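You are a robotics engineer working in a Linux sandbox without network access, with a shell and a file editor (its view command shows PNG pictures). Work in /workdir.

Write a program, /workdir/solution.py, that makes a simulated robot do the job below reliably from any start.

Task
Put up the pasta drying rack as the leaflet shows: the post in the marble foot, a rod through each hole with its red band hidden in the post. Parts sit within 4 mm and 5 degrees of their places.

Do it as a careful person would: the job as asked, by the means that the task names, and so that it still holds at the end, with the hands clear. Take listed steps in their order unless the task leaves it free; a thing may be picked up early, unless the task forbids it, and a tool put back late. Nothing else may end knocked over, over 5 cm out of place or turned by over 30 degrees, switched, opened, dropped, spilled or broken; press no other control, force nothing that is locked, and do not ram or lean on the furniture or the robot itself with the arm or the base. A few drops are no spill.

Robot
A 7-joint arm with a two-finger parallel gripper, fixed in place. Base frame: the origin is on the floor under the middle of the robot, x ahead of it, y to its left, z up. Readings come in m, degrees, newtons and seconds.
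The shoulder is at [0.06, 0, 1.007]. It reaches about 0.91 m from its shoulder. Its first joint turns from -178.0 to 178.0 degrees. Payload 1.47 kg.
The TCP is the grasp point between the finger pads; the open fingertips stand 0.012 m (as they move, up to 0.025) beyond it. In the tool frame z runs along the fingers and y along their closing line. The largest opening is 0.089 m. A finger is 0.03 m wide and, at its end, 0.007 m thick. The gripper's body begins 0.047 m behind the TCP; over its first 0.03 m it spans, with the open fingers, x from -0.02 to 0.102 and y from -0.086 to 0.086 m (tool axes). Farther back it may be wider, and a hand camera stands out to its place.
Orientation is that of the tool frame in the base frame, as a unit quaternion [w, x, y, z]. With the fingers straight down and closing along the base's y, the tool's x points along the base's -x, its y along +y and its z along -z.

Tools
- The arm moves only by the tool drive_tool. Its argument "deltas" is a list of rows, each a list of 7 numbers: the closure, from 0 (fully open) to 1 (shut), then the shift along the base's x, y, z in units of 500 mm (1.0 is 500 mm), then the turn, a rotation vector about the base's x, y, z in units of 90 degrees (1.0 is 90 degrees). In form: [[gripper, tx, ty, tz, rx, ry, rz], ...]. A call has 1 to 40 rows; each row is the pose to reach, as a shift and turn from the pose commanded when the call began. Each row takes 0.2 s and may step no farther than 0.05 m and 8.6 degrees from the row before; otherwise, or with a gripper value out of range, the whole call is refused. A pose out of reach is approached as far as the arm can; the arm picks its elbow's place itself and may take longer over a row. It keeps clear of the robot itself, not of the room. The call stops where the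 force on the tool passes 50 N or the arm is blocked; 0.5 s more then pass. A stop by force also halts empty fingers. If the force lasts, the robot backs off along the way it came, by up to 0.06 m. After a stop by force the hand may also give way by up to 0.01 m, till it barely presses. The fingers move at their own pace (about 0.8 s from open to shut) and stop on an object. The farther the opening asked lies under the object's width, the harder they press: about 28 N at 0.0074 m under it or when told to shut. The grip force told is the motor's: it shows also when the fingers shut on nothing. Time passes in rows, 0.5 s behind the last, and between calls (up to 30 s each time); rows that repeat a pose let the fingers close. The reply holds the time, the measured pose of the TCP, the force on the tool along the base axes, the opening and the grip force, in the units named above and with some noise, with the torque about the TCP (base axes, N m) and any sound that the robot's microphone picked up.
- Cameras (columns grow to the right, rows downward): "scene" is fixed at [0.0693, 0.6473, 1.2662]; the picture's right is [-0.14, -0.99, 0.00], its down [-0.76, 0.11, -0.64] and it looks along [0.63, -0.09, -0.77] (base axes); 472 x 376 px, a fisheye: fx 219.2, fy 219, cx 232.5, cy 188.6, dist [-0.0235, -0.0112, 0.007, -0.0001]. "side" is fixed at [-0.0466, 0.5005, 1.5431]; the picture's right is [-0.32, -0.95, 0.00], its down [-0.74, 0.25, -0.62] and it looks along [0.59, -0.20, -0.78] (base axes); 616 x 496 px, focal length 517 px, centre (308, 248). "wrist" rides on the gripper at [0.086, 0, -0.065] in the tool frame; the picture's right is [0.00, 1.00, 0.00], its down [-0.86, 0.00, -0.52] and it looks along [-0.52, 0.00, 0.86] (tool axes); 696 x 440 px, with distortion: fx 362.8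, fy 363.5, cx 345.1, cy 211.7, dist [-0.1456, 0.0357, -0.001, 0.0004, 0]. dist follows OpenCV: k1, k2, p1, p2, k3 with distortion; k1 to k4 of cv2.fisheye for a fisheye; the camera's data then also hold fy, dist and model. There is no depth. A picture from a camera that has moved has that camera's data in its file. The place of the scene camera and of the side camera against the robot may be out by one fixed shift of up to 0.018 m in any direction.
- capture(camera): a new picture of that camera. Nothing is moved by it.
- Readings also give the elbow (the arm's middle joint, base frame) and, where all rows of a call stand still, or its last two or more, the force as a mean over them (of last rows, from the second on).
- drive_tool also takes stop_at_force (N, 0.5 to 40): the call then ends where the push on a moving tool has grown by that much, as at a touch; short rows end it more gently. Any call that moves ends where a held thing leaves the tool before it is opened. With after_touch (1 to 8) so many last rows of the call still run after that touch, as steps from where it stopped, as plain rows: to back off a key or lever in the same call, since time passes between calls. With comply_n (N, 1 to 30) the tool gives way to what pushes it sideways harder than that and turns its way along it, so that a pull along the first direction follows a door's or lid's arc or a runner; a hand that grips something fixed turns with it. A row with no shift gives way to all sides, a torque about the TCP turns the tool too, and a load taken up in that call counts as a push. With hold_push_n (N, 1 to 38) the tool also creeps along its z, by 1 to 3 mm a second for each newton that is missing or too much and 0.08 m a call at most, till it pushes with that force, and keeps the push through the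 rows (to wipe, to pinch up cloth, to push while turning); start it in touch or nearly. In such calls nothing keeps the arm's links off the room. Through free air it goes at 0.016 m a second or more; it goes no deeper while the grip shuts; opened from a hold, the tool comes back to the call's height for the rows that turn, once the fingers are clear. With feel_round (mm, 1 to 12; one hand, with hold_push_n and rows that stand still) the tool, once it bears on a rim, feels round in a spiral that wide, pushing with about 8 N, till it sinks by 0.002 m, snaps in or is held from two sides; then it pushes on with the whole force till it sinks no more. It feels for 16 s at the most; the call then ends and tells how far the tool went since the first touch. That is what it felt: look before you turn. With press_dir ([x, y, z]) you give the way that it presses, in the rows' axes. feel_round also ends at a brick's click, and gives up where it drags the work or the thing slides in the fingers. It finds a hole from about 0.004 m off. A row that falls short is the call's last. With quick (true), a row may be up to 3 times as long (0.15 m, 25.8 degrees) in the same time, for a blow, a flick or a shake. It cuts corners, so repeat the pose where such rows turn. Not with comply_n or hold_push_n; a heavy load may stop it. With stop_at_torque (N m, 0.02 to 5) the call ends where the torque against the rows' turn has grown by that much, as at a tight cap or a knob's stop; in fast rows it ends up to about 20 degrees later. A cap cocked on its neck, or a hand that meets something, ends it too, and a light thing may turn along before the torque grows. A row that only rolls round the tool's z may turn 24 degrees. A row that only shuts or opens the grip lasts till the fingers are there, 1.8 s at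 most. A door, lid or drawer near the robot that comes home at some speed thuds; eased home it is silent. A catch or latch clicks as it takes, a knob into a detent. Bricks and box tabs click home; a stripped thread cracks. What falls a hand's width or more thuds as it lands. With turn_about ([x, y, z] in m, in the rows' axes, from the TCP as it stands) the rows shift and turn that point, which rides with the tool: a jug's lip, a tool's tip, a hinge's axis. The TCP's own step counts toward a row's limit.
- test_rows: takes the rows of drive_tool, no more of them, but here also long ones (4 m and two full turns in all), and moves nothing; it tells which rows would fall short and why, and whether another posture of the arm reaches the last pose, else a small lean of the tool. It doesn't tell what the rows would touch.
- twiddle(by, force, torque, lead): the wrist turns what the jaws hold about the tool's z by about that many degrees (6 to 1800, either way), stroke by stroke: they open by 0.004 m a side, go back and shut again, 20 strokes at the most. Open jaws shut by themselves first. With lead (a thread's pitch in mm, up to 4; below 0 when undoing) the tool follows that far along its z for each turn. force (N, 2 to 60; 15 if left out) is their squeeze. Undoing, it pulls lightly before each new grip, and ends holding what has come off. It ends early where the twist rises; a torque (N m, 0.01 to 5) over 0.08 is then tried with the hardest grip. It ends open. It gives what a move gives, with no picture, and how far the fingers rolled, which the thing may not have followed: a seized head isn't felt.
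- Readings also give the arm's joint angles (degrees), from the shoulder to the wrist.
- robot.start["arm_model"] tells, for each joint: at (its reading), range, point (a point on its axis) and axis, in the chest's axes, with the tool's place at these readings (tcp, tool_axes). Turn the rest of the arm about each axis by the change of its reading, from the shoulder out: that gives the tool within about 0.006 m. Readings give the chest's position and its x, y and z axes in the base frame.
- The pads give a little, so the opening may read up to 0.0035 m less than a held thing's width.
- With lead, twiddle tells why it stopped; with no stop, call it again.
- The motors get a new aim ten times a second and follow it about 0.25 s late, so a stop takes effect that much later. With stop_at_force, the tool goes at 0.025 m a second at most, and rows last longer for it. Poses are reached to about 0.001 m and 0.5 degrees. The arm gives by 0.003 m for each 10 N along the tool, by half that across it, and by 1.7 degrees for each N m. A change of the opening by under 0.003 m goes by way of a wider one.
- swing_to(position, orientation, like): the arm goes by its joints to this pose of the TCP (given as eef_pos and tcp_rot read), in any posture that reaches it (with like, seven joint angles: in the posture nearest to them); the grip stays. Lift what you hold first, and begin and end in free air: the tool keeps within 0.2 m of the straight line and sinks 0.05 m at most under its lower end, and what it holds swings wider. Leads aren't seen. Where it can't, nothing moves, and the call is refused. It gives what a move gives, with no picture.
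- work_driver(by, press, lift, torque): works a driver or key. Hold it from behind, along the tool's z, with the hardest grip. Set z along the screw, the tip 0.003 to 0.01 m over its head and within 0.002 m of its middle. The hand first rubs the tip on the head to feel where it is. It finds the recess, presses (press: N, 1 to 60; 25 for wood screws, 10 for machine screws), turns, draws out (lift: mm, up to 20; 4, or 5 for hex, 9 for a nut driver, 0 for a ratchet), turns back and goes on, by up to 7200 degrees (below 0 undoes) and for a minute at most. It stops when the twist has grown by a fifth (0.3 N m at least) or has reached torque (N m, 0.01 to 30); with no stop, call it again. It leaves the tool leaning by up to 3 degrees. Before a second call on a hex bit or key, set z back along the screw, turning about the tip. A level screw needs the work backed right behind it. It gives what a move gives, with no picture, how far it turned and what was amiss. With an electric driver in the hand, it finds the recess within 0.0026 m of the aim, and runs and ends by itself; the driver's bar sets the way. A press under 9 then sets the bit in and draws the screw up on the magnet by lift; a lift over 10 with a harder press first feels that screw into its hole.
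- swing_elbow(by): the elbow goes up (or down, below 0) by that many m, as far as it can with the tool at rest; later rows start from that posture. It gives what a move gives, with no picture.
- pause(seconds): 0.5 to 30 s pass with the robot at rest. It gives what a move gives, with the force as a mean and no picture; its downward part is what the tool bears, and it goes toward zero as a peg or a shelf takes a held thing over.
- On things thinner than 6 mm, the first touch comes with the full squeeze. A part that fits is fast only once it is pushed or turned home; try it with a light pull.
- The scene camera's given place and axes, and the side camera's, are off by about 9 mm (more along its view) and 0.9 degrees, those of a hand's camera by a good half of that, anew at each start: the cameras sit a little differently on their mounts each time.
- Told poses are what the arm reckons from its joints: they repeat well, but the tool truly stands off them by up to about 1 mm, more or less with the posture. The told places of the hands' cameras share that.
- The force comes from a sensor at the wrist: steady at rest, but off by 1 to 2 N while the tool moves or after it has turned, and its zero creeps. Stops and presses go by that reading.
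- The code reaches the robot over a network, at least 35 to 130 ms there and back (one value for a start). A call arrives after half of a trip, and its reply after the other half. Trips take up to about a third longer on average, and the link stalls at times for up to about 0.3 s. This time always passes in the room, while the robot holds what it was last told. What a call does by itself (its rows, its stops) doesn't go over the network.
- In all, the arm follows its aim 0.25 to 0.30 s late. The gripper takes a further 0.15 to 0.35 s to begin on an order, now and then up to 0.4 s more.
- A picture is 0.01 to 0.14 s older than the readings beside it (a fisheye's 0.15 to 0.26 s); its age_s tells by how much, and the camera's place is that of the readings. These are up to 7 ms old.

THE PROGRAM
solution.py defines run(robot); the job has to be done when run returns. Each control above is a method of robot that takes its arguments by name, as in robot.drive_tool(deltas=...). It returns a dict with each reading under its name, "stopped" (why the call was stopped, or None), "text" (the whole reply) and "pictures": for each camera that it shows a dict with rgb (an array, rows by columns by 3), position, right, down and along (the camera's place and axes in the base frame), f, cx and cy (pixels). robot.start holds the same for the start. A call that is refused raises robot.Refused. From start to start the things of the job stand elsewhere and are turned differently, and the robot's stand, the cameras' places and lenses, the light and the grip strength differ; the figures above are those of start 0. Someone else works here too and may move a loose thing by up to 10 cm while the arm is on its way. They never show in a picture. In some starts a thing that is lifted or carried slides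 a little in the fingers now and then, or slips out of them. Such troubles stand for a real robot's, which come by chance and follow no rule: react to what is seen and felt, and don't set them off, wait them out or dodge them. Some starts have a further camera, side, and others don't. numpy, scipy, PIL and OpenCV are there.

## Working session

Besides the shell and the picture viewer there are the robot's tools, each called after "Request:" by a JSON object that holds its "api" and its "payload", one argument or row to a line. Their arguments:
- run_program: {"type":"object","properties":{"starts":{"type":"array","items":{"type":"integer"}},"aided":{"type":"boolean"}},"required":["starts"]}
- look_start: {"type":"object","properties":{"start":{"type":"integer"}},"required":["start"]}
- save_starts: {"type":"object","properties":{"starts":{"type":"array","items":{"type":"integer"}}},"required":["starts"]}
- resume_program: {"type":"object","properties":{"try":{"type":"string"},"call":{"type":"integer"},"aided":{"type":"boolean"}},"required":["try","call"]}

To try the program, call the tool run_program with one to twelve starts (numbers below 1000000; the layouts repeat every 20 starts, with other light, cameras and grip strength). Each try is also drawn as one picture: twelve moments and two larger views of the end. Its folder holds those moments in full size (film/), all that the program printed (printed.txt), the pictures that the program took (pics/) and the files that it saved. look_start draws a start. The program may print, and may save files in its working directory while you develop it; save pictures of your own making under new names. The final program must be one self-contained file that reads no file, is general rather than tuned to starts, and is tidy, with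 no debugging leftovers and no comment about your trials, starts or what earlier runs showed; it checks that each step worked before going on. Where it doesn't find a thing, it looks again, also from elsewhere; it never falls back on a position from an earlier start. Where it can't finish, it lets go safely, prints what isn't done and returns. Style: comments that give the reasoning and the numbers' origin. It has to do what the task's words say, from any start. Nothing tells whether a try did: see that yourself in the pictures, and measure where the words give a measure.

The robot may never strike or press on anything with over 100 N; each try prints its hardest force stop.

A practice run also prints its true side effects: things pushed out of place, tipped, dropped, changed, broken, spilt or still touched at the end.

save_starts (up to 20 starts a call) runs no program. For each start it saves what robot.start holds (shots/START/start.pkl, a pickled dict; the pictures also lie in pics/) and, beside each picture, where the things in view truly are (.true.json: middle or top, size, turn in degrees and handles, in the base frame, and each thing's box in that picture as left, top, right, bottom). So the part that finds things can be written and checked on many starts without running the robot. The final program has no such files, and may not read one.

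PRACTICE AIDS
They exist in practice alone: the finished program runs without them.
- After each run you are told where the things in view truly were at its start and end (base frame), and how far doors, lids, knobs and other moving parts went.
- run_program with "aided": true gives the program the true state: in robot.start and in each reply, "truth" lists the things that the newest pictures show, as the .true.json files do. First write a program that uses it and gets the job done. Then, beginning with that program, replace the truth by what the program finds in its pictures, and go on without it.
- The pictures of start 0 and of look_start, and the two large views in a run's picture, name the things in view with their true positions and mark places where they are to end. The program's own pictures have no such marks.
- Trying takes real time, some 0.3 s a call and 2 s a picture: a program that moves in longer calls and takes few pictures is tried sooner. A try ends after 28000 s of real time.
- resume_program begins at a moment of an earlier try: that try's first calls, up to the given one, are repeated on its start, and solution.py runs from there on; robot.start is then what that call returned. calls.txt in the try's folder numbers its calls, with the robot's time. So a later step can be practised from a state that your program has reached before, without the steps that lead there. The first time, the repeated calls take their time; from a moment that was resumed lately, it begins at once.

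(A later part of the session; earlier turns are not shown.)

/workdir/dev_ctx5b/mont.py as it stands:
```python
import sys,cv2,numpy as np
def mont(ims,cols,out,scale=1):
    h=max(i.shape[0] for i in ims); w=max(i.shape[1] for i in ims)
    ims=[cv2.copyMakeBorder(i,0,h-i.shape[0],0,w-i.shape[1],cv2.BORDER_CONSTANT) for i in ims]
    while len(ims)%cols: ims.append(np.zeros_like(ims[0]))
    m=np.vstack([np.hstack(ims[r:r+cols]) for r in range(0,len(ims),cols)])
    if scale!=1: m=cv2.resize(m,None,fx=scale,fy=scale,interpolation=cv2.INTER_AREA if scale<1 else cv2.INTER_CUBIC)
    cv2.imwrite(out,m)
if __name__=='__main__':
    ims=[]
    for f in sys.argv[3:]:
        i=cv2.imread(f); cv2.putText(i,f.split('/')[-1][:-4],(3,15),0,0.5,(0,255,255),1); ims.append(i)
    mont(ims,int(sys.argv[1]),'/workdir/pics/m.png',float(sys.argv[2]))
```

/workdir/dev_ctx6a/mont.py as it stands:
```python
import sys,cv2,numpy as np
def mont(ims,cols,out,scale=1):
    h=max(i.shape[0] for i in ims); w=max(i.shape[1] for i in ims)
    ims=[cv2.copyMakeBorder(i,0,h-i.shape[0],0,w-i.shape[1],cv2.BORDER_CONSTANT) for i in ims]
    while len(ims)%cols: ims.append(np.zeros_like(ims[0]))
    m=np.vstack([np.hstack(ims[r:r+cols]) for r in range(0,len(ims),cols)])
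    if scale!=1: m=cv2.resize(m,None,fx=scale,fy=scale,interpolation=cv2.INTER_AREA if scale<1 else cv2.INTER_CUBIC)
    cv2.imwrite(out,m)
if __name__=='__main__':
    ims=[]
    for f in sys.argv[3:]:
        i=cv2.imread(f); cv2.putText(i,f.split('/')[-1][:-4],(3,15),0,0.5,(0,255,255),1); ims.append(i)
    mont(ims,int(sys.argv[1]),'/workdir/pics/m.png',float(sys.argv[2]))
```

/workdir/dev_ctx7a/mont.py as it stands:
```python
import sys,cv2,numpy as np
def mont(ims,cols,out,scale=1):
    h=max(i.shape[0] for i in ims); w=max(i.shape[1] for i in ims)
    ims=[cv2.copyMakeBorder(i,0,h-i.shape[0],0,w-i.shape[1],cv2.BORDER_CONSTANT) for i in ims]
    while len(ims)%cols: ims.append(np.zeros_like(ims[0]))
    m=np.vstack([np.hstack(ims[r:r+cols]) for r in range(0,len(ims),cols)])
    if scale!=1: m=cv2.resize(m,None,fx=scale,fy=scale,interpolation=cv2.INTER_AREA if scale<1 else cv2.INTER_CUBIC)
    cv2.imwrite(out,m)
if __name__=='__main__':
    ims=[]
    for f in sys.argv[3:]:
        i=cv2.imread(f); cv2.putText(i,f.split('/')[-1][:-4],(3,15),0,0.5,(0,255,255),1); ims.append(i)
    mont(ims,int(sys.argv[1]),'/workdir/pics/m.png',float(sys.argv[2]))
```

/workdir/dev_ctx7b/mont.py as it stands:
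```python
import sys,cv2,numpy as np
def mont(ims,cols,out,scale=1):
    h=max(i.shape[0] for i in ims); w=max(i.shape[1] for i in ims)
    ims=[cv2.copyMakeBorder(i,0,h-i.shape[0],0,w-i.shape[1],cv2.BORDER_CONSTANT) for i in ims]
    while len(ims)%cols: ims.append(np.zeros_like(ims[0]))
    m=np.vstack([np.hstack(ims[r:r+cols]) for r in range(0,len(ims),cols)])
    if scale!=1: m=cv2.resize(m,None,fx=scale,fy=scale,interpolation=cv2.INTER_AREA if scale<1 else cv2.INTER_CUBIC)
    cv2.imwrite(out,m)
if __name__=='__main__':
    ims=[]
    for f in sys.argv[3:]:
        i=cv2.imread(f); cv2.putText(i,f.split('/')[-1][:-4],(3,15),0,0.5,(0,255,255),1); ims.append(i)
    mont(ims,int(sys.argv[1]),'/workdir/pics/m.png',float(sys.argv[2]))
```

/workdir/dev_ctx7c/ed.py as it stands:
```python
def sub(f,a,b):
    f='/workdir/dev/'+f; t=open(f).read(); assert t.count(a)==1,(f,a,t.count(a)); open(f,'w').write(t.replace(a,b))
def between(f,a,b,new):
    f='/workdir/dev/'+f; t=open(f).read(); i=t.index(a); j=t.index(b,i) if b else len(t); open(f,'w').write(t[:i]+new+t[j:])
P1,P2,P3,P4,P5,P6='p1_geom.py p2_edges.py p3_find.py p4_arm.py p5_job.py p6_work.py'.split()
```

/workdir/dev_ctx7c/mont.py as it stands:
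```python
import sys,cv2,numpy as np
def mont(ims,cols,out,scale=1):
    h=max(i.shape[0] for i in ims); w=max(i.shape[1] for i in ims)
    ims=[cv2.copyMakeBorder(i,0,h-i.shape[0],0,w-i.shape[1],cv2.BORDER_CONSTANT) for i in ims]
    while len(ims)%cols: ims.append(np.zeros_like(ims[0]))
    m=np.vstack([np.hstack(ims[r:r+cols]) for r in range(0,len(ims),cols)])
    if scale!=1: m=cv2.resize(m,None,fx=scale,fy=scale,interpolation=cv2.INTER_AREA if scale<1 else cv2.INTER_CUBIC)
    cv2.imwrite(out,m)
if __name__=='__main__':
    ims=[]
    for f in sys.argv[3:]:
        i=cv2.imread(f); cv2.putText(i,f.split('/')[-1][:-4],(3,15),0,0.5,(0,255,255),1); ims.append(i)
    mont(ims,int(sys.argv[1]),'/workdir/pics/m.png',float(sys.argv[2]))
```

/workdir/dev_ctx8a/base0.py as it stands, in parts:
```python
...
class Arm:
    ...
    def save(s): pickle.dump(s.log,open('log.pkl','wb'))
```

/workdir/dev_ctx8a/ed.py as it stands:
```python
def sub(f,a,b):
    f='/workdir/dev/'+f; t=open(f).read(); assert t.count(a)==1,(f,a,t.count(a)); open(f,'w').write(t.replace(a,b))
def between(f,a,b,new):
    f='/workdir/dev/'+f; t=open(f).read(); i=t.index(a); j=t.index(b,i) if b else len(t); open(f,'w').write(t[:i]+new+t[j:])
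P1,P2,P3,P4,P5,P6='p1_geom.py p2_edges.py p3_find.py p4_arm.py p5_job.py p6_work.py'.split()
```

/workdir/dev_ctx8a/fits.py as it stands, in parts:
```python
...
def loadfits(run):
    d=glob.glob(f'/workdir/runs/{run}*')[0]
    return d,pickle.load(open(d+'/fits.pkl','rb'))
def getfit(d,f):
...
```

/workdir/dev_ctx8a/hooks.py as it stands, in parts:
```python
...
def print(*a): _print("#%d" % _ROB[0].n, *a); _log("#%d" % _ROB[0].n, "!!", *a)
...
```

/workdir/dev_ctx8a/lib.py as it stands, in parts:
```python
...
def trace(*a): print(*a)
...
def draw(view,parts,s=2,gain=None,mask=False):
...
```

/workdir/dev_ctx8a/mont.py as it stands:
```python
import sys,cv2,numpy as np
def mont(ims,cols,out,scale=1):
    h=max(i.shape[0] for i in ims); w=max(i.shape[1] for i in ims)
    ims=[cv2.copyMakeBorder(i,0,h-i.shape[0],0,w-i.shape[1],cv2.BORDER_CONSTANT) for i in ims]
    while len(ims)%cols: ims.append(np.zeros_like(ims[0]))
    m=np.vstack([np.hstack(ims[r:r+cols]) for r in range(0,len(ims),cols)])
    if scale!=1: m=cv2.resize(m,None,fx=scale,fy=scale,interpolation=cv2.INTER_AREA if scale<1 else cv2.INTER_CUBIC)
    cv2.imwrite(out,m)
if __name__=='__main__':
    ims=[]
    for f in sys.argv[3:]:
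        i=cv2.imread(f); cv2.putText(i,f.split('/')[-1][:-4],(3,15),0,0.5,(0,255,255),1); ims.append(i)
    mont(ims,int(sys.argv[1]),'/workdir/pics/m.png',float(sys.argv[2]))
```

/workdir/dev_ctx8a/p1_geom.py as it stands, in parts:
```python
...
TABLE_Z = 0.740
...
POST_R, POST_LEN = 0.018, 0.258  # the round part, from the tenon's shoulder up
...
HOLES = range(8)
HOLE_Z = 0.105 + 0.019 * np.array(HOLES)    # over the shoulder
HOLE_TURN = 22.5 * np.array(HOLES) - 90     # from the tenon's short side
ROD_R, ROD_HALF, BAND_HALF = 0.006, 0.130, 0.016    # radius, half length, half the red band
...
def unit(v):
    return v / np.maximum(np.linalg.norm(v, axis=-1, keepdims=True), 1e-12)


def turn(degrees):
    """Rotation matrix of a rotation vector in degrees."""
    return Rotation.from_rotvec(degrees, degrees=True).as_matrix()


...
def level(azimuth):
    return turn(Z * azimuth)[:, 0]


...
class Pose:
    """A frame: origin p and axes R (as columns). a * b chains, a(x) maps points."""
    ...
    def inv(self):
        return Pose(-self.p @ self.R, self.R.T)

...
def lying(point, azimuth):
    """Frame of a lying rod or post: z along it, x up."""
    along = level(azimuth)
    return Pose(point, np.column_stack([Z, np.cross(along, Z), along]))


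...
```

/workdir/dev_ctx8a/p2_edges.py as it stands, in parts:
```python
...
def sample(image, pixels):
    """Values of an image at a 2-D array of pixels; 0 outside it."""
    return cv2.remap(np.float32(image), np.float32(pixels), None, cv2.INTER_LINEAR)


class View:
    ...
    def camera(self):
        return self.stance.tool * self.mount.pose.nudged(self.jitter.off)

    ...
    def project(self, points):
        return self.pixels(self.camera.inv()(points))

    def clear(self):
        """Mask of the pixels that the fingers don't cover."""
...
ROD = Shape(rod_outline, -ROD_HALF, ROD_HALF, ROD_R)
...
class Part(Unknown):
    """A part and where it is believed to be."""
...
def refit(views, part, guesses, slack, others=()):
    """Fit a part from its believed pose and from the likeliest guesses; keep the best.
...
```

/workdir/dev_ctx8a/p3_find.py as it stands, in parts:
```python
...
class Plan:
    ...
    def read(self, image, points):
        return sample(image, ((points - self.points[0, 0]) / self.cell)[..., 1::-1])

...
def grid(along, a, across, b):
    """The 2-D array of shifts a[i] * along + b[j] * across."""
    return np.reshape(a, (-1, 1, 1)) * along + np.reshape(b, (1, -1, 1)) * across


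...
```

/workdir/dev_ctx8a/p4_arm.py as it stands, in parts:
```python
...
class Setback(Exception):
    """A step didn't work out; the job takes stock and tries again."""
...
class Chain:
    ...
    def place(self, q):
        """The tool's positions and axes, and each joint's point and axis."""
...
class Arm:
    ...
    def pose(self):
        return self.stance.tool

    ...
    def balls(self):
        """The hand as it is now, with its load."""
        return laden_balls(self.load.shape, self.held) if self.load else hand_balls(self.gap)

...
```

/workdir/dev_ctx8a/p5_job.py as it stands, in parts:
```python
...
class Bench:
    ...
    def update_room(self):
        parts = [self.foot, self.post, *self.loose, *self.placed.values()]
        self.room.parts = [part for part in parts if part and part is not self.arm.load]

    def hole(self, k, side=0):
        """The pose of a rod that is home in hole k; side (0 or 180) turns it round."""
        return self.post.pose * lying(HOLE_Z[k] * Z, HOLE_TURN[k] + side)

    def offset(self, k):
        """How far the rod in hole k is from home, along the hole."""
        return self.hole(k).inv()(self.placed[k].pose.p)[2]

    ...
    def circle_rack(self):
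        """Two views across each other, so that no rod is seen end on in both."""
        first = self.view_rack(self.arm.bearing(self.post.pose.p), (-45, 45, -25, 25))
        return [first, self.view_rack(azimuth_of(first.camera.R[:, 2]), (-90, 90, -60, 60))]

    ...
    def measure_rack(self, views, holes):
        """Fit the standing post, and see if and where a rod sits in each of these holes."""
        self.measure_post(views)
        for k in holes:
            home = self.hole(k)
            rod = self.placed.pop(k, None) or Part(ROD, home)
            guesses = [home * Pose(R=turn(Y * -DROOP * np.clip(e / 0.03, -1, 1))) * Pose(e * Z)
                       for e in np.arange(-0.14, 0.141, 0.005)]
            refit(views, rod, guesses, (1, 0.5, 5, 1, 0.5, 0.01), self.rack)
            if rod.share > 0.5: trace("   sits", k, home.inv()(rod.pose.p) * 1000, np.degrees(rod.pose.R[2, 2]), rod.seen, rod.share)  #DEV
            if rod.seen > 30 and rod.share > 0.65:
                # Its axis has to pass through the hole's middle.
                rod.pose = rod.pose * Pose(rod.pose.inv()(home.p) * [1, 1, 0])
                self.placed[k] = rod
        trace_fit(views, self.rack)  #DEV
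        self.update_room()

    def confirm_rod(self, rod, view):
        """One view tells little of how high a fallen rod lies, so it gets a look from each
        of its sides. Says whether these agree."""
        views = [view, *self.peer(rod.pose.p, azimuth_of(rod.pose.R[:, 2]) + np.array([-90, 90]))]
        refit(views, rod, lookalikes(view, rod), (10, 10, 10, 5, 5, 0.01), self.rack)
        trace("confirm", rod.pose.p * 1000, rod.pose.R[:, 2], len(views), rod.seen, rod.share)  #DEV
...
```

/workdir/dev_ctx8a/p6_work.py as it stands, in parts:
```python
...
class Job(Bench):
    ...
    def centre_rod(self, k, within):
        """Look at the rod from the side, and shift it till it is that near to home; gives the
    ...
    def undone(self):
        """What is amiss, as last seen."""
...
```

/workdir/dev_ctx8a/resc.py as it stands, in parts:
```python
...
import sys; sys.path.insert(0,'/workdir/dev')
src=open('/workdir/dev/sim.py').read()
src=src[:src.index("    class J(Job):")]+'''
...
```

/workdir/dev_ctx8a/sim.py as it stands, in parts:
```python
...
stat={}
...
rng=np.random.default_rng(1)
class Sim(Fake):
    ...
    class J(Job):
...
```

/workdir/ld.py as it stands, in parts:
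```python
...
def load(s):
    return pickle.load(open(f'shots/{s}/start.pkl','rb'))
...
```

View /workdir/pics/m.png

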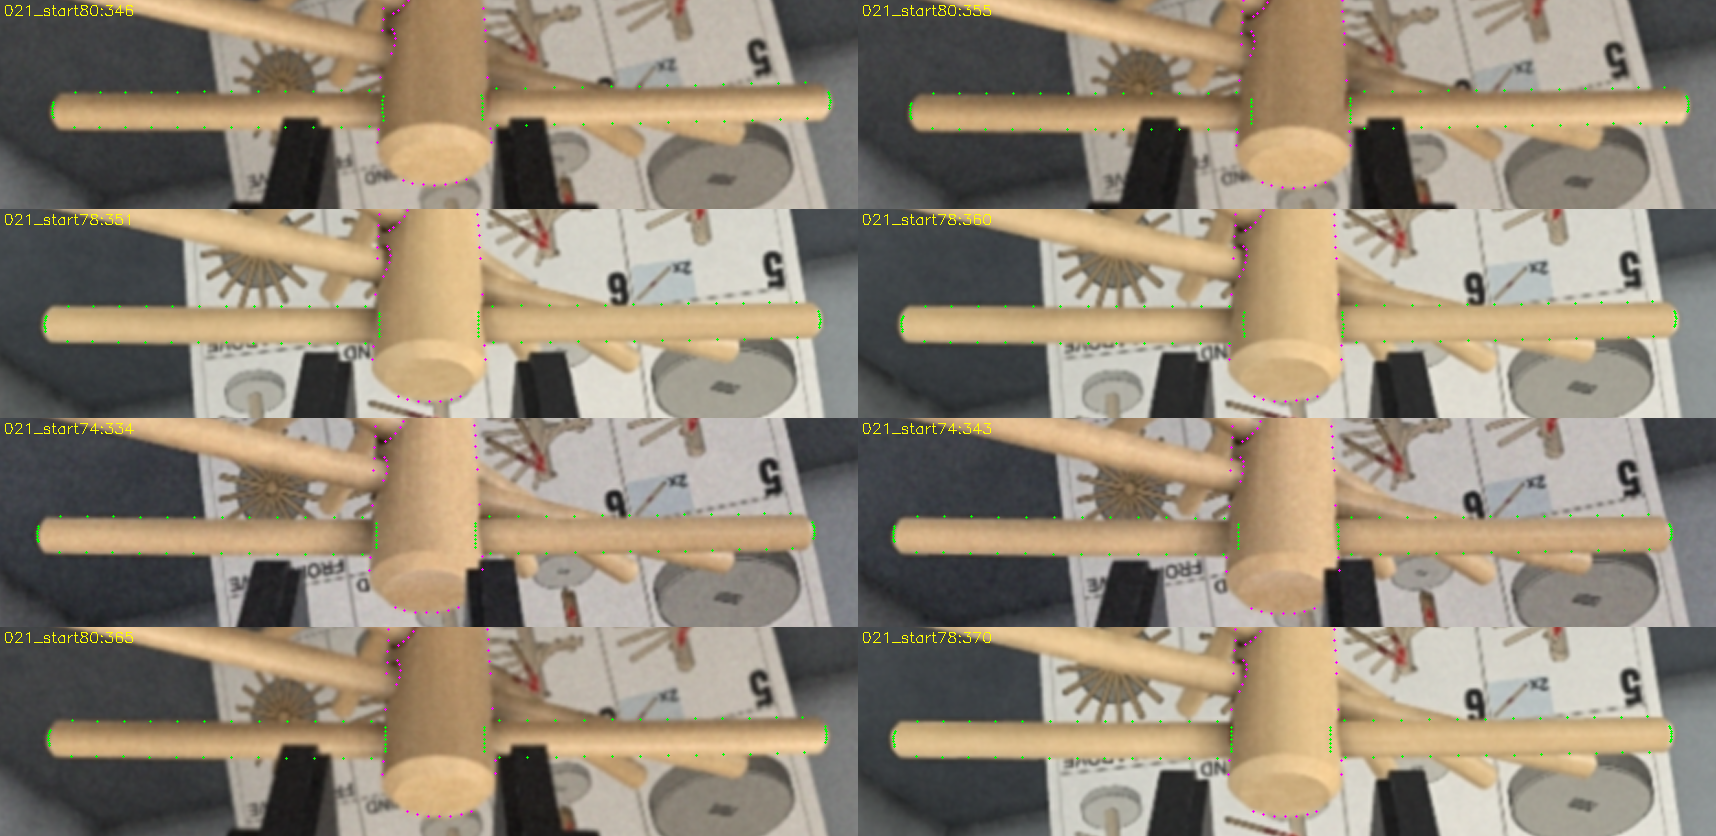

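```bash
cd /workdir; cat > /tmp/z3.py <<'E'
from fits import *
ims=[]
for a in sys.argv[1:]:
    run,c=a.split(':'); d,F=loadfits(run)
    V,P=getfit(d,[f for f in F if f['call']<=int(c)][-1])
    v=V[-1]; rod=P[-1]; post=P[0]
    home=post.pose*lying(HOLE_Z[7]*Z,HOLE_TURN[7])
    ax=home.R.T@rod.pose.R[:,2]; ax*=np.sign(ax[2])
    pts=v.project(rod.pose(np.outer([-.13,0,.13],Z))); h=v.project(home.p)
    print(a,'ends',pts.round(1).tolist(),'hole',h.round(1),'pitch,yaw',np.degrees(ax[:2]).round(2),'off',(home.inv()(rod.pose.p)*1000).round(2))
    row=[]
    s=8
    full=draw(v,[post,rod],s)
    for u in sorted([pts[0],h,pts[2]],key=lambda u:u[0]):
        w=40 if u is h else 15
        row.append(full[int((u[1]-13)*s):int((u[1]-13)*s)+26*s,int((u[0]-w)*s):int((u[0]-w)*s)+2*w*s])
    im=np.hstack(row).copy(); cv2.putText(im,a,(3,15),0,0.5,(0,255,255)); ims.append(im)
mont(ims,1,'/workdir/pics/m.png')
E
cd dev; PYTHONPATH=.:$PYTHONPATH python3 /tmp/z3.py 021_start80:346 021_start80:355 021_start78:351 021_start78:360 021_start74:334 021_start74:343
```

```text
021_start80:346 ends [[176.4, 249.4], [346.4, 248.6], [523.9, 245.1]] hole [346.9 248.6] pitch,yaw [-0.93 -1.94] off [-0.01 -0.01  0.38]
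021_start80:355 ends [[524.0, 247.0], [350.7, 249.8], [176.1, 249.9]] hole [347.4 249.9] pitch,yaw [0.48 0.36] off [-0.02 -0.02 -2.43]
021_start78:351 ends [[172.9, 251.6], [344.6, 252.1], [519.3, 249.8]] hole [344.5 252.1] pitch,yaw [-0.53 -1.2 ] off [ 0.    0.   -0.08]
021_start78:360 ends [[518.3, 249.5], [347.2, 252.0], [172.3, 251.7]] hole [343.7 252. ] pitch,yaw [0.68 0.67] off [-0.03 -0.03 -2.54]
021_start74:334 ends [[169.5, 252.2], [343.2, 252.9], [516.7, 250.7]] hole [343.2 252.9] pitch,yaw [-0.22  0.08] off [ 0.   -0.   -0.04]
021_start74:343 ends [[516.3, 251.3], [345.0, 253.3], [168.5, 252.3]] hole [342.5 253.3] pitch,yaw [0.71 1.46] off [-0.02 -0.04 -1.75]
```

View /workdir/pics/m.png

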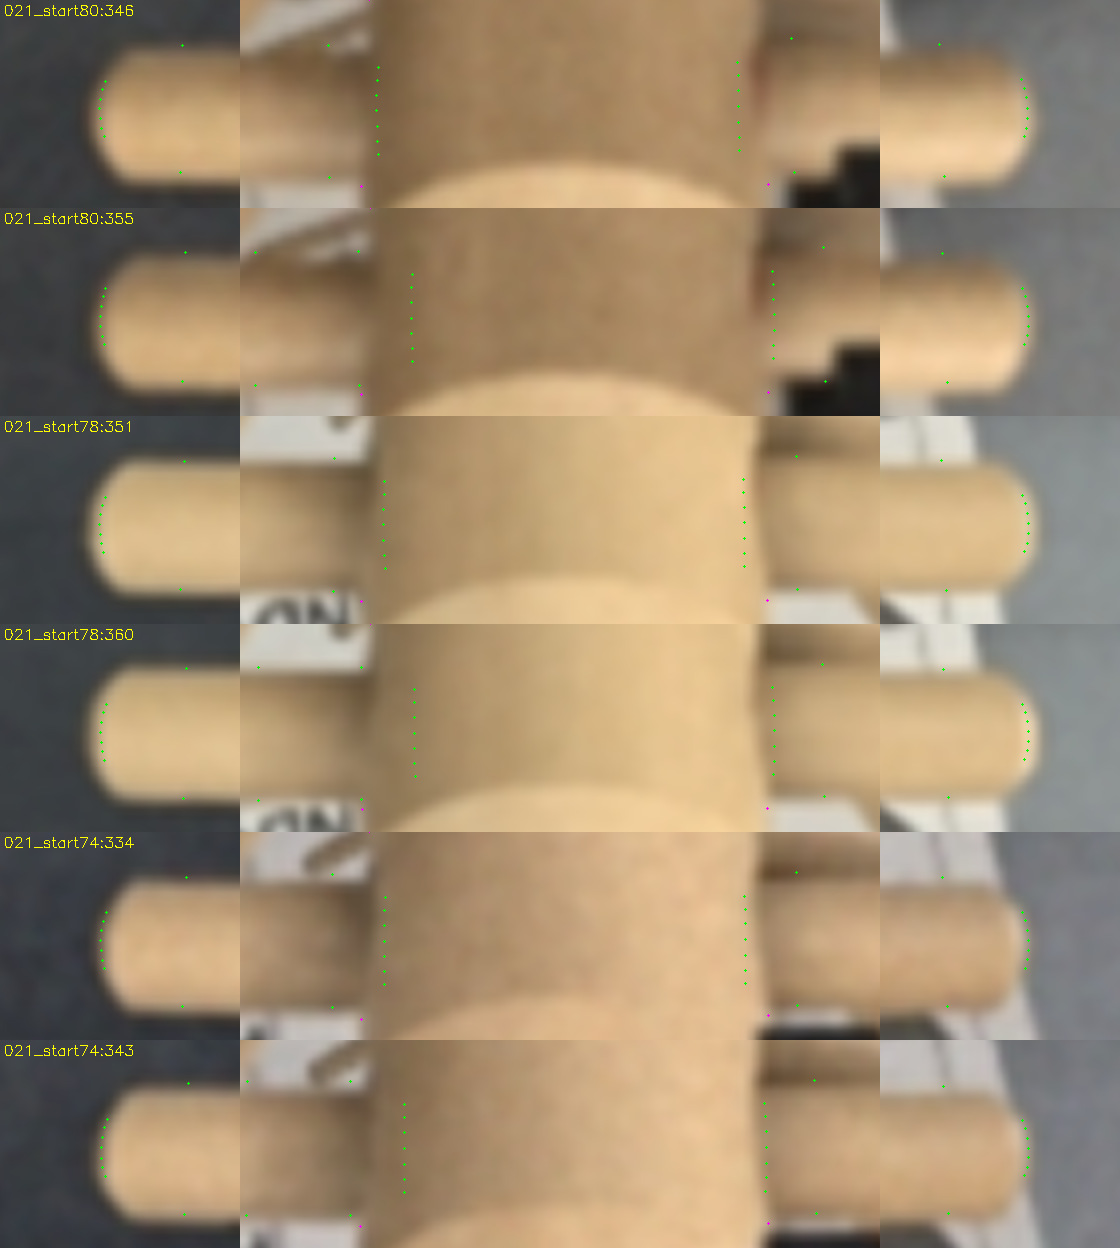

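```bash
cd /workdir; cat > /tmp/flat.py <<'E'
from fits import *
def redw(view,home):
    toward=ROD_R*unit(home.inv()(view.camera.p)*[1,1,0])
    al=np.arange(0.010,0.030,0.00025); w=[];pk=[]
    for s in (-1,1):
        r,g,b=sample(view.rgb,view.project(home(toward+np.outer(s*al,Z)))[None])[0].T
        ratio=g/(r+1); f=(1-ratio/np.median(ratio))/0.67
        w.append(f[f>0.08].sum()*0.25); pk.append(f.max())
    return w,pk
rows=[]
for d in sorted(glob.glob('/workdir/runs/02[01]_*'))[int(sys.argv[1])::2]:
    d,F=loadfits(d.split('/')[-1])
    tr=open(d+'/trace.txt').read()
    import re
    for f in F:
        ks=[int(k) for k in re.findall(r'#%d +sits (\d)'%f['call'],tr)]
        if not ks or f['parts'][0][0]!='shaft_outline': continue
        V,P=getfit(d,f); post=P[0]
        for k in ks:
            home=post.pose*lying(HOLE_Z[k]*Z,HOLE_TURN[k])
            if len(P)<2: continue
            rod=min(P[1:],key=lambda r:np.hypot(*r.pose.inv()(home.p)[:2]))
            e=home.inv()(rod.pose.p)[2]
            if abs(e)>0.009 or np.hypot(*rod.pose.inv()(home.p)[:2])>0.002: continue
            ax=home.R.T@rod.pose.R[:,2]; ax*=np.sign(ax[2])
            new=Part(ROD,home*Pose(e*Z),(1,0.5,5,2,0.02,0.01))
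            oth=[p for p in P if p is not rod]
            refit(V,new,[home*Pose(e*Z,turn(X*a)) for a in (-2,-1,1,2)],(1,0.5,5,2,0.02,0.01),oth)
            e2=home.inv()(new.pose.p)[2]; a2=home.R.T@new.pose.R[:,2]
            w,pk=redw(V[-1],home)
            rows.append((int(d.split('start')[1]),f['call'],k,len(V),e*1000,e2*1000,*np.degrees(ax[:2]),*np.degrees(a2[:2]),new.share,*w,*pk,len(P)-1))
np.save(f'/tmp/flat{sys.argv[1]}.npy',rows)
E
cd dev; (PYTHONPATH=.:$PYTHONPATH timeout 560 python3 /tmp/flat.py 0 & PYTHONPATH=.:$PYTHONPATH timeout 560 python3 /tmp/flat.py 1; wait); python3 -c "import matplotlib" ; ls -la /tmp/flat*.npy
```

```text
-rw-r--r-- 1 agent agent 37888 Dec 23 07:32 /tmp/flat0.npy
-rw-r--r-- 1 agent agent 36224 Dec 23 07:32 /tmp/flat1.npyTraceback (most recent call last):
  File "<string>", line 1, in <module>
    import matplotlib
ModuleNotFoundError: No module named 'matplotlib'
```

```bash
cd /workdir; cat > /tmp/pl.py <<'E'
import numpy as np,cv2,sys
sys.path.insert(0,'/workdir/dev')
from mont import mont
np.set_printoptions(precision=2,suppress=True,linewidth=200)
R=np.vstack([np.load(f'/tmp/flat{i}.npy') for i in (0,1)])
def sc(x,y,t,c=None):
    im=np.full((500,500,3),255,np.uint8)
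    for g in range(-5,6):
        col=(0,0,0) if g==0 else (220,220,220)
        cv2.line(im,(250+g*50,0),(250+g*50,499),col); cv2.line(im,(0,250+g*50),(499,250+g*50),col)
    for i,(a,b) in enumerate(zip(x,y)):
        cv2.circle(im,(int(250+50*a),int(250-50*b)),2,(255-int(c[i]*36),0,int(c[i]*36)),-1)
    cv2.putText(im,t,(3,15),0,0.5,(0,0,0)); return im
S=R[R[:,3]==1]; w=S[:,12]-S[:,11]
ims=[sc(S[:,4],w,'old vs red',S[:,2]),sc(S[:,5],w,'flat vs red',S[:,2])]
# two-view against neighbouring single view with no stroke between
import re,glob
pairs=[]
for s in np.unique(R[:,0]):
    tr=open(glob.glob(f'/workdir/runs/02[01]_start{int(s)}')[0]+'/trace.txt').read()
    push=[int(c) for c in re.findall(r'#(\d+) (?:pushed|JAM)',tr)]
    for t in R[(R[:,0]==s)&(R[:,3]==2)]:
        for o in S[(S[:,0]==s)&(S[:,2]==t[2])]:
            if not any(min(t[1],o[1])<p<max(t[1],o[1]) for p in push): pairs.append((o[4],t[4],o[5],t[5],t[2],s))
p=np.array(pairs)
ims+=[sc(p[:,0],p[:,1],'old: 1 view vs 2',p[:,4]),sc(p[:,2],p[:,3],'flat: 1 view vs 2',p[:,4])]
print(np.std(p[:,0]-p[:,1]),np.std(p[:,2]-p[:,3]),len(p))
print('pitch old',S[:,6].mean(),S[:,6].std(),'yaw old',S[:,7].std(),'yaw new',S[:,9].std())
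mont(ims,2,'/workdir/pics/m.png')
E
python3 /tmp/pl.py
```

```text
1.5019079513369957 0.5608591281134276 46
pitch old -0.024355767475592347 0.36635621926893164 yaw old 0.5354251335802738 yaw new 0.39421514982596506
```

View /workdir/pics/m.png

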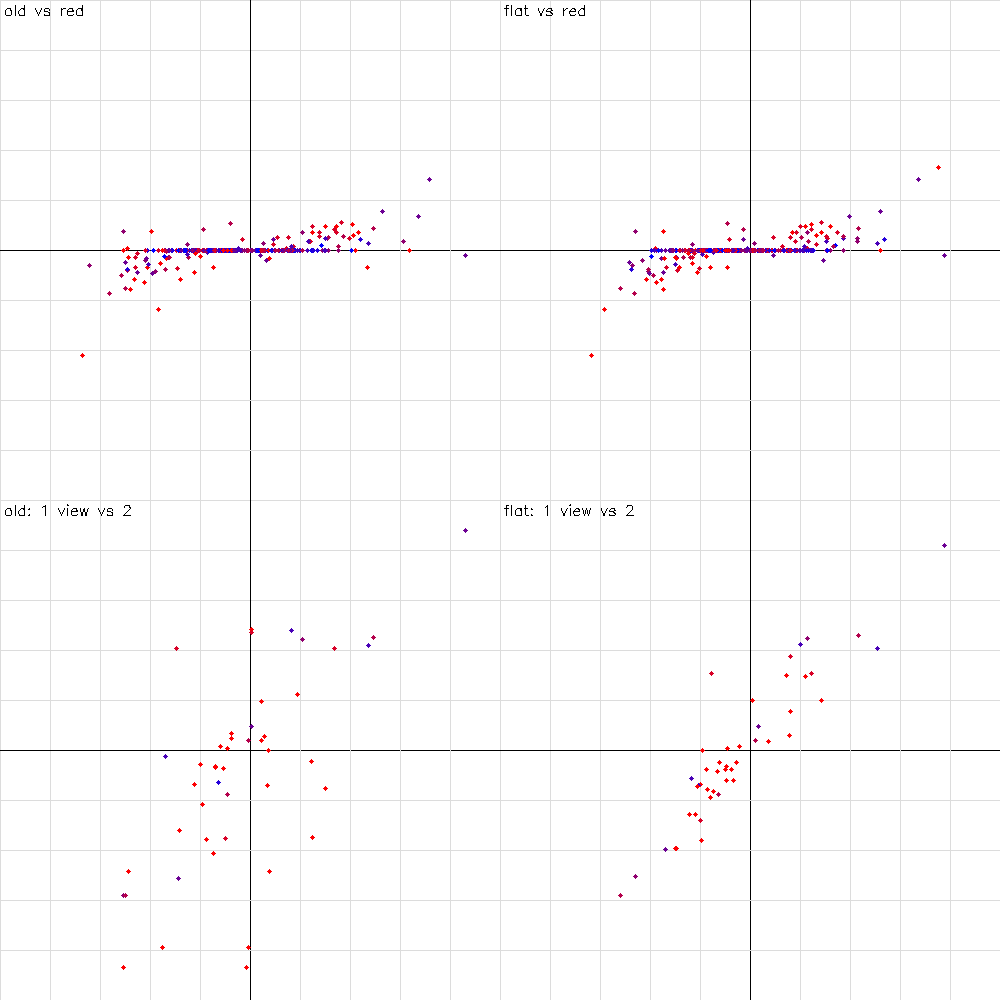

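```bash
cd /workdir; grep -A2 -H "travel .*\[-0.115 " runs/01[1-9]*/trace.txt runs/02*/trace.txt | cut -c1-150 | grep -v "^--" | grep -v "travel \[-\?[0-9.]* [0-9]*\] " ; cat dev/sim.py
```

```text
runs/011_start29/trace.txt:#399 travel [180 [-0.115 50] 0] 1.3 [-3 31 14 69 40 92 73] 2
runs/011_start29/trace.txt-#404 pushed 7 <-0.0 -0.0 0.4 | -0.04 0.43 0.11> [0.2 -0.2 -0.1]
runs/014_start37/trace.txt:#116 travel [0 [-0.115 50] 0] 0.33 [-52 43 9 67 28 105 45] 1
runs/014_start37/trace.txt-#120 pushed 0 <0.5 0.2 0.6 | -0.28 -0.78 -0.13> [-0.8 0.2 0.3]
runs/014_start45/trace.txt:#313 travel [180 [-0.115 75] 0] 0.62 [98 56 -12 63 -47 109 -51] 2
runs/014_start45/trace.txt-#318 pushed 1 <1.4 0.3 0.3 | -0.06 1.99 0.09> [-0.1 0.1 -0.6]
runs/014_start45/trace.txt:#341 travel [180 [-0.115 50] 0] 1.03 [45 -29 37 148 -43 44 -80] 2
runs/014_start45/trace.txt-#346 pushed 3 <0.7 0.4 0.1 | 0.06 -1.92 0.11> [-0.6 -0.6 -0.3]
runs/018_start24/trace.txt:#575 travel [180 [-0.115 50] 0] 0.71 [66 -20 -51 129 39 55 84] 1
runs/018_start24/trace.txt-#579 pushed 6 <0.3 0.1 0.2 | -0.01 -0.68 0.18> [-0.1 -0.3 -0.1]
runs/018_start28/trace.txt:#721 travel [0 [-0.115 50] 0] 1.21 [69 9 -36 120 -39 76 -50] 2
runs/018_start28/trace.txt-#726 pushed 0 <1.1 -0.3 0.3 | 0.07 3.05 -0.03> [0.1 0.2 0.4]
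runs/018_start28/trace.txt:#749 travel [0 [-0.115 75] 0] 2.43 [46 -31 8 171 -76 73 -41] 2
runs/018_start28/trace.txt-#754 pushed 2 <0.6 0.1 0.0 | 0.04 2.90 0.20> [-0.2 0.1 0.3]
runs/018_start28/trace.txt:#777 travel [0 [-0.115 50] 0] 4.83 [-56 -78 19 172 64 66 107] 1
runs/018_start28/trace.txt-#778 REFUSED swing_to it found no way there; nothing moved [-41  15   0  83  28 102  55] [-56 -78  19 172  64  66 107]
runs/018_start28/trace.txt:#778 travel [0 [-0.115 50] 0] 4.94 [117 80 -158 171 67 71 104] 2
runs/018_start28/trace.txt-#780 REFUSED swing_to it found no way there; nothing moved [  76   32 -123   73   12  120   99] [ 117   80 -158  171   67  
runs/018_start28/trace.txt:#780 travel [0 [-0.115 50] 0] 5.2 [-84 -90 28 170 77 93 98] 1
runs/018_start28/trace.txt-#782 !! Setback: a move fell short.
runs/018_start28/trace.txt:#796 travel [0 [-0.115 50] 0] 5.27 [-61 -78 20 171 67 70 102] 1
runs/018_start28/trace.txt-#797 REFUSED swing_to it found no way there; nothing moved [ 48  14 -23  85 -24  98 -60] [-61 -78  20 171  67  70 102]
runs/018_start28/trace.txt:#797 travel [0 [-0.115 50] 0] 5.42 [104 83 -153 170 73 83 98] 2
runs/018_start28/trace.txt-#802 pushed 4 <1.4 0.3 12.6 | 0.10 2.75 0.01> [0.1 -0.2 0.1]
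runs/018_start28/trace.txt:#809 travel [0 [-0.115 50] 0] 6.36 [-63 -77 16 172 65 72 97] 1
runs/018_start28/trace.txt-#810 REFUSED swing_to it found no way there; nothing moved [ 31   7 -15  85 -16  96 -64] [-63 -77  16 172  65  72  97]
runs/018_start28/trace.txt:#810 travel [0 [-0.115 50] 0] 6.36 [115 78 -163 172 66 72 97] 2
runs/018_start28/trace.txt-#812 REFUSED swing_to it found no way there; nothing moved [ 47  49 -78  43  14 140  21] [ 115   78 -163  172   66   72   9
runs/018_start28/trace.txt:#812 travel [0 [-0.115 50] 0] 7.18 [-38 -75 1 175 48 52 110] 1
runs/018_start28/trace.txt-#813 REFUSED swing_to it found no way there; nothing moved [ 47  49 -78  43  14 140  21] [-38 -75   1 175  48  52 110]
runs/018_start28/trace.txt:#813 travel [0 [-0.115 50] 0] 7.47 [-13 -41 -32 152 -148 -36 -76] 2
runs/018_start28/trace.txt-#818 pushed 4 <1.2 0.8 -0.1 | -0.06 3.05 0.27> [0.5 -0.1 0.6]
runs/018_start28/trace.txt:#828 travel [0 [-0.115 50] 0] 3.51 [-30 -41 -14 153 42 59 87] 2
runs/018_start28/trace.txt-#833 pushed 5 <1.0 -0.7 0.4 | -0.10 3.04 -0.15> [-0 -0 0.5]
runs/018_start28/trace.txt:#877 travel [0 [-0.115 50] 0] 0.84 [-66 28 14 74 33 111 54] 2
runs/018_start28/trace.txt-#882 pushed 7 <1.9 0.2 -0.1 | 0.02 -2.84 0.05> [0.4 0 -0.1]
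runs/018_start38/trace.txt:#565 travel [180 [-0.115 50] 0] 0.68 [-33 10 38 105 47 69 75] 2
runs/018_start38/trace.txt-#570 pushed 6 <1.1 0.1 -0.6 | -0.07 -0.43 -0.16> [-0.1 0.1 0.4]
runs/021_start83/trace.txt:#360 travel [180 [-0.115 50] 0] 0.69 [-33 -24 -30 139 42 65 73] 2
runs/021_start83/trace.txt-#365 pushed 5 <0.7 0.3 -0.3 | -0.15 -0.58 -0.05> [-0.2 0 0.1]
# kinematic dry run with perfect sight: sim.py [-v] starts
import lib
from lib import *
from ld import *
import time
G=lib.__dict__
V='-v' in sys.argv
stat={}
def tr(*a):
    if a[0]=='travel':
        stat[a[-1]]=stat.get(a[-1],0)+1; stat['max']=max(stat.get('max',0),float(a[2]))
    if a[0]=='route': stat[a[1]]=stat.get(a[1],0)+1
    if V and a[0] in('travel','costs'): print(*a)
G['trace']=tr
rng=np.random.default_rng(1)
class Sim(Fake):
    def __init__(s,st):
        s.start=st; s.ch=Chain(st); s.q=np.array(st['joint angles'],float); s.gap=0.089; s.n=0; s.deg=0
        st.update(s.rep())
    def pose(s): p,R,_,_=s.ch.place(s.q[None]); return Pose(p[0],R[0])
    def rep(s,stop=None):
        s.n+=1; P=s.pose(); x,y,z,w=Rotation.from_matrix(P.R).as_quat()
        return {'tcp_rot':[w,x,y,z],'eef_pos':P.p,'joint angles':s.q,'finger_gap':s.gap,'wrist_force':[0,0,0],'moment':[0,0,0],'stopped':stop}
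    def pause(s,seconds): return s.rep()
    def capture(s,camera): return s.start
    def swing_to(s,position,orientation,like):
        J=s.job; d=np.abs(s.q-like).max(); s.deg+=d
        if J.arm.load and J.arm.load.shape is ROD:
            p,R,_,_=s.ch.place(np.linspace(s.q,like,10)); m=J.foot.pose.inv()(p+R@J.arm.held.p)
            for k,v in (('pieces',1),('over',np.mean(np.hypot(*m.T[:2])<0.14)),('off',np.mean(m[:,0]<-0.25))): stat[k]=round(stat.get(k,0)+float(v),1)
        s.q=np.array(like); return s.rep()
    def drive_tool(s,deltas,stop_at_force=None):
        P=s.pose(); J=s.job
        assert 1<=len(deltas)<=40
        for r in np.array(deltas):
            T=Pose(P.p+r[1:4]*.5,turn(r[4:]*90)@P.R); s.q=s.ch.solve(T,s.q[None],5)[0][0]
            stat['paper']=min(stat.get('paper',(1,)),(round(float(Room([],J.room.leaflet).along([T],J.arm.balls()).min()),3),len(J.placed),bool(J.arm.load)))
            pad=T(0.018*Z); w=max([2*p.shape.radius for p in s.things if p.distance(pad)<0.002],default=0)
            if not J.arm.load: s.gap=max(0.089*(1-r[0]),w)
            elif J.arm.load.shape is POST and stop_at_force==3 and (T*J.arm.held).p[2]<FOOT_TOP+0.022: return s.rep('x')
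            elif J.arm.load.shape is POST and stop_at_force==8 and (T*J.arm.held).p[2]<FOOT_TOP: return s.rep('x')
            elif J.arm.load.shape is ROD and stop_at_force and rng.random()<JAM: return s.rep('x')
        return s.rep()
JAM=0.02 if '-j' in sys.argv else 0
def fit(views,parts,*a,**k):
    for p in parts: p.seen=p.agree=100
G['fit']=fit; G['refit']=lambda v,p,*a: fit(v,[p])
def measure(self,views,holes):
    for k in holes:
        if k in self.placed:
            e=self.offset(k)
            if len(holes)==1 and rng.random()<0.25: e+=rng.choice([-0.003,0.003])
            self.placed[k].pose=self.hole(k)*Pose(e*Z)
    self.update_room()
Bench.measure_rack=measure
for s in [int(a) for a in sys.argv[1:] if a[0]!='-']:
    st=load(s); T=truth(s); N=lambda n:[t for t in T if t['name']==n]
    pt=N('rack post')[0]; h=pt['yaw']+90
    c=np.array(pt['centre'])+turn(Z*h)@[0.053,0.355,0]
    foot=Part(FOOT,Pose([*c[:2],FOOT_TOP],turn(Z*h)))
    post=Part(POST,lying(pt['centre'],h)*Pose(-0.117*Z,turn(Z*float(__import__('os').environ.get('ROLL',15)))))
    rods=[Part(ROD,lying(t['centre'],t['yaw']+90)) for t in N('drying rod')]
    R=Sim(st); R.things=[post,*rods]
    G['find_foot']=lambda v: foot; G['find_post']=lambda v: post
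    G['find_rods']=lambda v,*a: [r for r in rods if r.pose.p[2]<0.8]
    lf=pickle.load(open('/workdir/dev/leaf.pkl','rb'))[s%20]
    G['find_leaflet']=lambda *a: Pose(np.r_[c[:2]+lf[:2]/1000,TABLE_Z],turn(Z*lf[2]))
    class J(Job):
        def __init__(self,r): super().__init__(r); R.job=self
    G['Job']=J; stat.clear(); t=time.time()
    print('== start',s,len(rods),'rods',end=' ')
    run(R)
    for r in R.job.loose: print('left',foot.pose.inv()(r.pose.p).round(3))
    print('   calls',R.n,'deg',int(R.deg),stat,'cpu %.0f'%(time.time()-t),flush=True)
```

```bash
cd /workdir; cat > /tmp/e.py <<'E'
from ed import *
sub(P5,'''                self.placed[k] = rod
''','''                self.placed[k] = rod
                if abs(self.offset(k)) < POST_R / 2:
                    # Balanced, it lies flat. Knowing that makes the fit good to 0.5 mm; else
                    # a slope and a turn look alike, and the turn seems to shift the ends.
                    rod.pose = home * Pose(self.offset(k) * Z)
                    turned = [rod.pose * Pose(R=turn(X * angle)) for angle in (-2, -1, 1, 2)]
                    refit(views, rod, turned, (1, 0.5, 5, 2, 0.02, 0.01), self.rack)
                    trace("   flat", k, self.offset(k) * 1000, rod.seen, rod.share)  #DEV
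''')
E
cd dev; sed -n 126,146p p5_job.py; cat > /tmp/w.py <<'E'
from fits import *
ims=[]
for run in ('021_start72','021_start73','021_start75','021_start81'):
    d,F=loadfits(run)
    f=max(F[:8],key=lambda f:len(f['views']))
    V,P=getfit(d,f); foot=P[0]
    h=0 if run[-2:] in('72','75','81') else 45
    out=np.zeros((400,500,3),np.float32)
    pts=np.array([*foot.pose.p[:2],TABLE_Z])+grid(level(h),np.linspace(.6,-.6,400),level(h+90),np.linspace(.75,-.75,500))
    for v in V[::-1]:
        px=v.project(pts); m=sample(v.clear(),px)>0.99; out[m]=sample(v.rgb,px)[m]
    im=np.uint8(np.clip(out[...,::-1]*1.3,0,255)).copy()
    for y in (-.4,-.5,-.6,-.7): x=int((.75-y)/1.5*500); cv2.line(im,(x,190),(x,210),(0,255,255))
    ims.append(im)
mont(ims,2,'/workdir/pics/m.png',1.3)
E
PYTHONPATH=.:$PYTHONPATH python3 /tmp/w.py
```

```text
        if len(views) > 1:
            self.seat = post.pose

    def measure_rack(self, views, holes):
        """Fit the standing post, and see if and where a rod sits in each of these holes."""
        self.measure_post(views)
        for k in holes:
            home = self.hole(k)
            rod = self.placed.pop(k, None) or Part(ROD, home)
            guesses = [home * Pose(R=turn(Y * -DROOP * np.clip(e / 0.03, -1, 1))) * Pose(e * Z)
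                       for e in np.arange(-0.14, 0.141, 0.005)]
            refit(views, rod, guesses, (1, 0.5, 5, 1, 0.5, 0.01), self.rack)
            if rod.share > 0.5: trace("   sits", k, home.inv()(rod.pose.p) * 1000, np.degrees(rod.pose.R[2, 2]), rod.seen, rod.share)  #DEV
            if rod.seen > 30 and rod.share > 0.65:
                # Its axis has to pass through the hole's middle.
                rod.pose = rod.pose * Pose(rod.pose.inv()(home.p) * [1, 1, 0])
                self.placed[k] = rod
        trace_fit(views, self.rack)  #DEV
        self.update_room()

    def confirm_rod(self, rod, view):
```

View /workdir/pics/m.png

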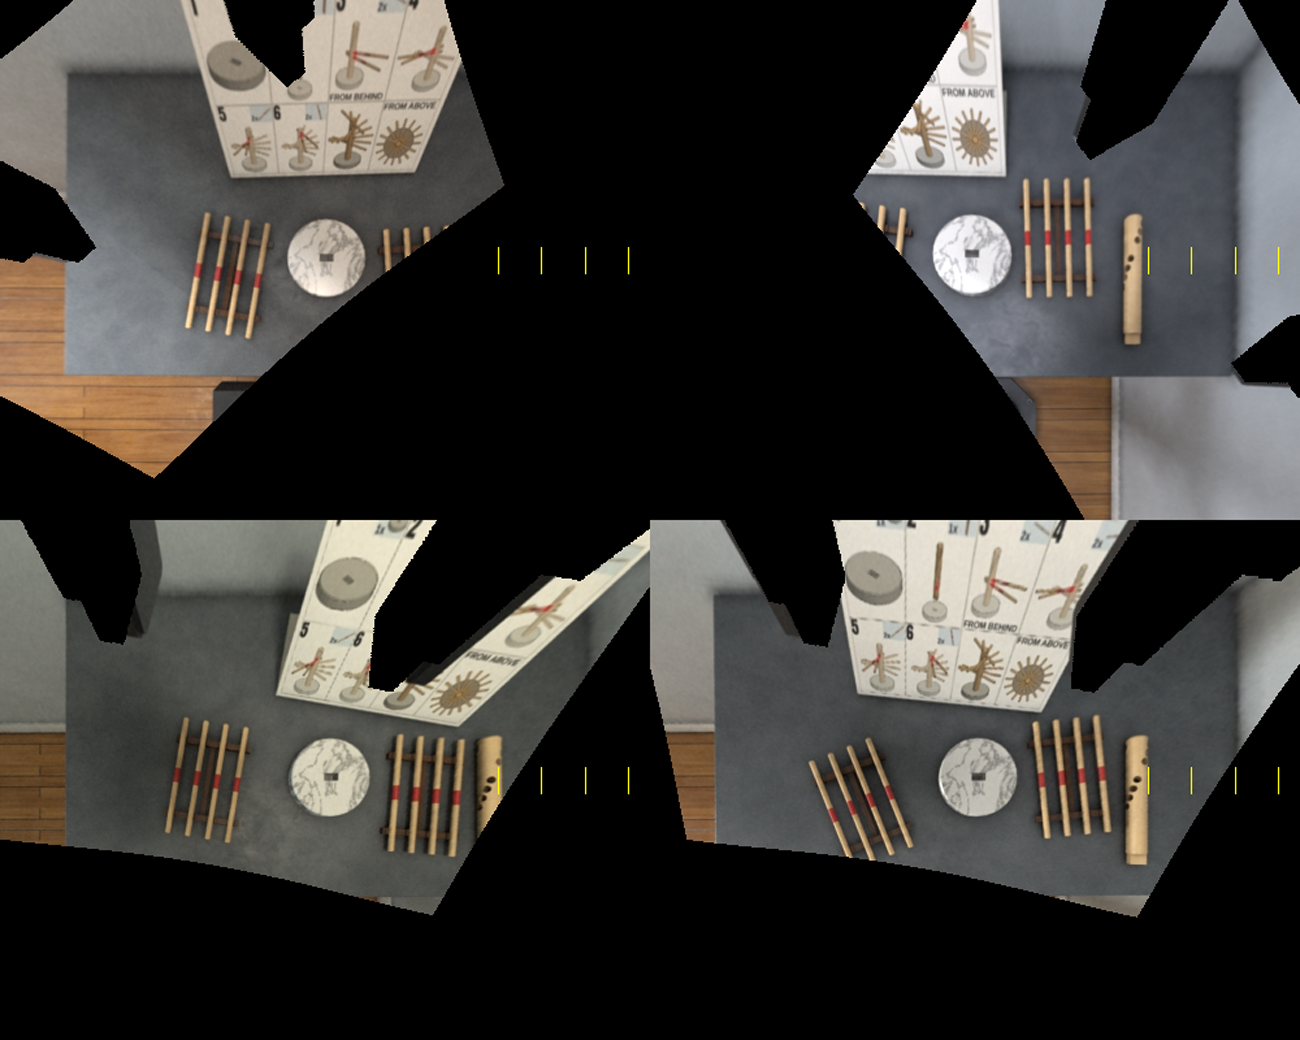

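```bash
cd /workdir; cat >> /tmp/e.py <<'E'
sub(P6,'''HIDDEN = POST_R - BAND_HALF     # a rod may be this far from home before its band shows
''','''# This far from home, a rod's band reaches the rim of its hole, and the post's outline.
HIDDEN, FLUSH = np.sqrt(POST_R ** 2 - ROD_R ** 2) - BAND_HALF, POST_R - BAND_HALF
''')
sub(P6,'''        self.vacated = []       # places on the table that parts have been taken from
''','''        self.vacated = []       # places on the table that parts have been taken from
        self.allowed = HIDDEN   # how far from home a rod may be in the finished rack
''')
sub(P6,"np.linspace(within, HIDDEN, 5)","np.linspace(within, FLUSH, 5)")
sub(P6,'''                self.centre_rod(k, HIDDEN / 2)      # the other half is for the look's error
''','''                self.centre_rod(k, HIDDEN)
''')
sub(P6,'''            elif abs(self.offset(k)) > HIDDEN and not arm.load:''','''            elif abs(self.offset(k)) > FLUSH and not arm.load:''')
between(P6,'''        """Look the whole rack over and mend it.''','''        raise Setback("the last look found''','''        """Look the whole rack over and mend it. Shifting one rod may nudge another, so only
        a look after which nothing was touched counts, and each is a little less strict."""
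        for _ in range(5):
            self.allowed = min(self.allowed + 0.0002, FLUSH)
            self.measure_rack(self.circle_rack(), HOLES)
            astray = [k for k in self.placed if abs(self.offset(k)) > self.allowed]
            if sum(self.centre_rod(k, self.allowed) for k in astray) == 0 and not self.undone():
                return
''')
sub(P6,'''            elif abs(self.offset(k)) > HIDDEN:
                faults''','''            elif abs(self.offset(k)) > FLUSH:
                faults''')
E
cd dev; PYTHONPATH=.:$PYTHONPATH python3 /tmp/e.py; cd ..; grep -n "HIDDEN\|FLUSH" dev/p[0-9]*.py
python3 - <<'E'
t=open('/workdir/dev/sim.py').read()
t=t.replace("            self.placed[k].pose=self.hole(k)","            if '-f' in sys.argv and len(holes)==8 and len(self.placed)==8 and 'forced' not in stat: e=rng.choice([-0.0016,0.0016])\n            self.placed[k].pose=self.hole(k)")
t=t.replace("    self.update_room()\nBench","    if len(holes)==8 and len(self.placed)==8: stat.setdefault('forced',[])\n    self.update_room()\nBench")
t=t.replace("    if a[0]=='route':","    if a[0]=='travel' and 'forced' in stat and len(a[1])==3: stat['forced'].append((a[1][1][1],round(float(a[2]),1)))\n    if a[0]=='route':")
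t=t.replace("        s.q=np.array(like); return","        if J.foot:\n            p,R,pts,_=s.ch.place(np.linspace(s.q,like,10)); b=J.arm.balls(); w=min((J.foot.pose.inv()(p[:,None]+b[:,:3]@R.transpose(0,2,1))[...,1]-b[:,3]).min(),J.foot.pose.inv()(pts)[...,1].min()-0.065)+0.6; stat['wall']=min(stat.get('wall',(1,)),(round(float(w),3),len(J.placed)))\n        s.q=np.array(like); return")
open('/workdir/dev/sim.py','w').write(t)
E
(python3 dev/sim.py -f 0 1 2 3 4 5 6 7 8 9 > /tmp/s0.txt 2>&1 & python3 dev/sim.py -f 10 11 12 13 14 15 16 17 18 19 > /tmp/s1.txt 2>&1; wait); cat /tmp/s0.txt /tmp/s1.txt | grep -v ^left | sed -e "s/'pieces.*'off': [0-9.]*//" | cut -c1-420
```

```text
dev/p6_work.py:15:HIDDEN, FLUSH = np.sqrt(POST_R ** 2 - ROD_R ** 2) - BAND_HALF, POST_R - BAND_HALF
dev/p6_work.py:58:        self.allowed = HIDDEN   # how far from home a rod may be in the finished rack
dev/p6_work.py:507:        looks = zip(np.linspace(within, FLUSH, 5), (0, 0, 10, -10, 0))
dev/p6_work.py:550:                self.centre_rod(k, HIDDEN)
dev/p6_work.py:552:            elif abs(self.offset(k)) > FLUSH and not arm.load:
dev/p6_work.py:553:                self.centre_rod(k, HIDDEN)
dev/p6_work.py:560:            self.allowed = min(self.allowed + 0.0002, FLUSH)
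dev/p6_work.py:573:            elif abs(self.offset(k)) > FLUSH:
Still running in the background as job /tmp/bash_jobs.1000/f97304ec4045 (pid 10203).
```

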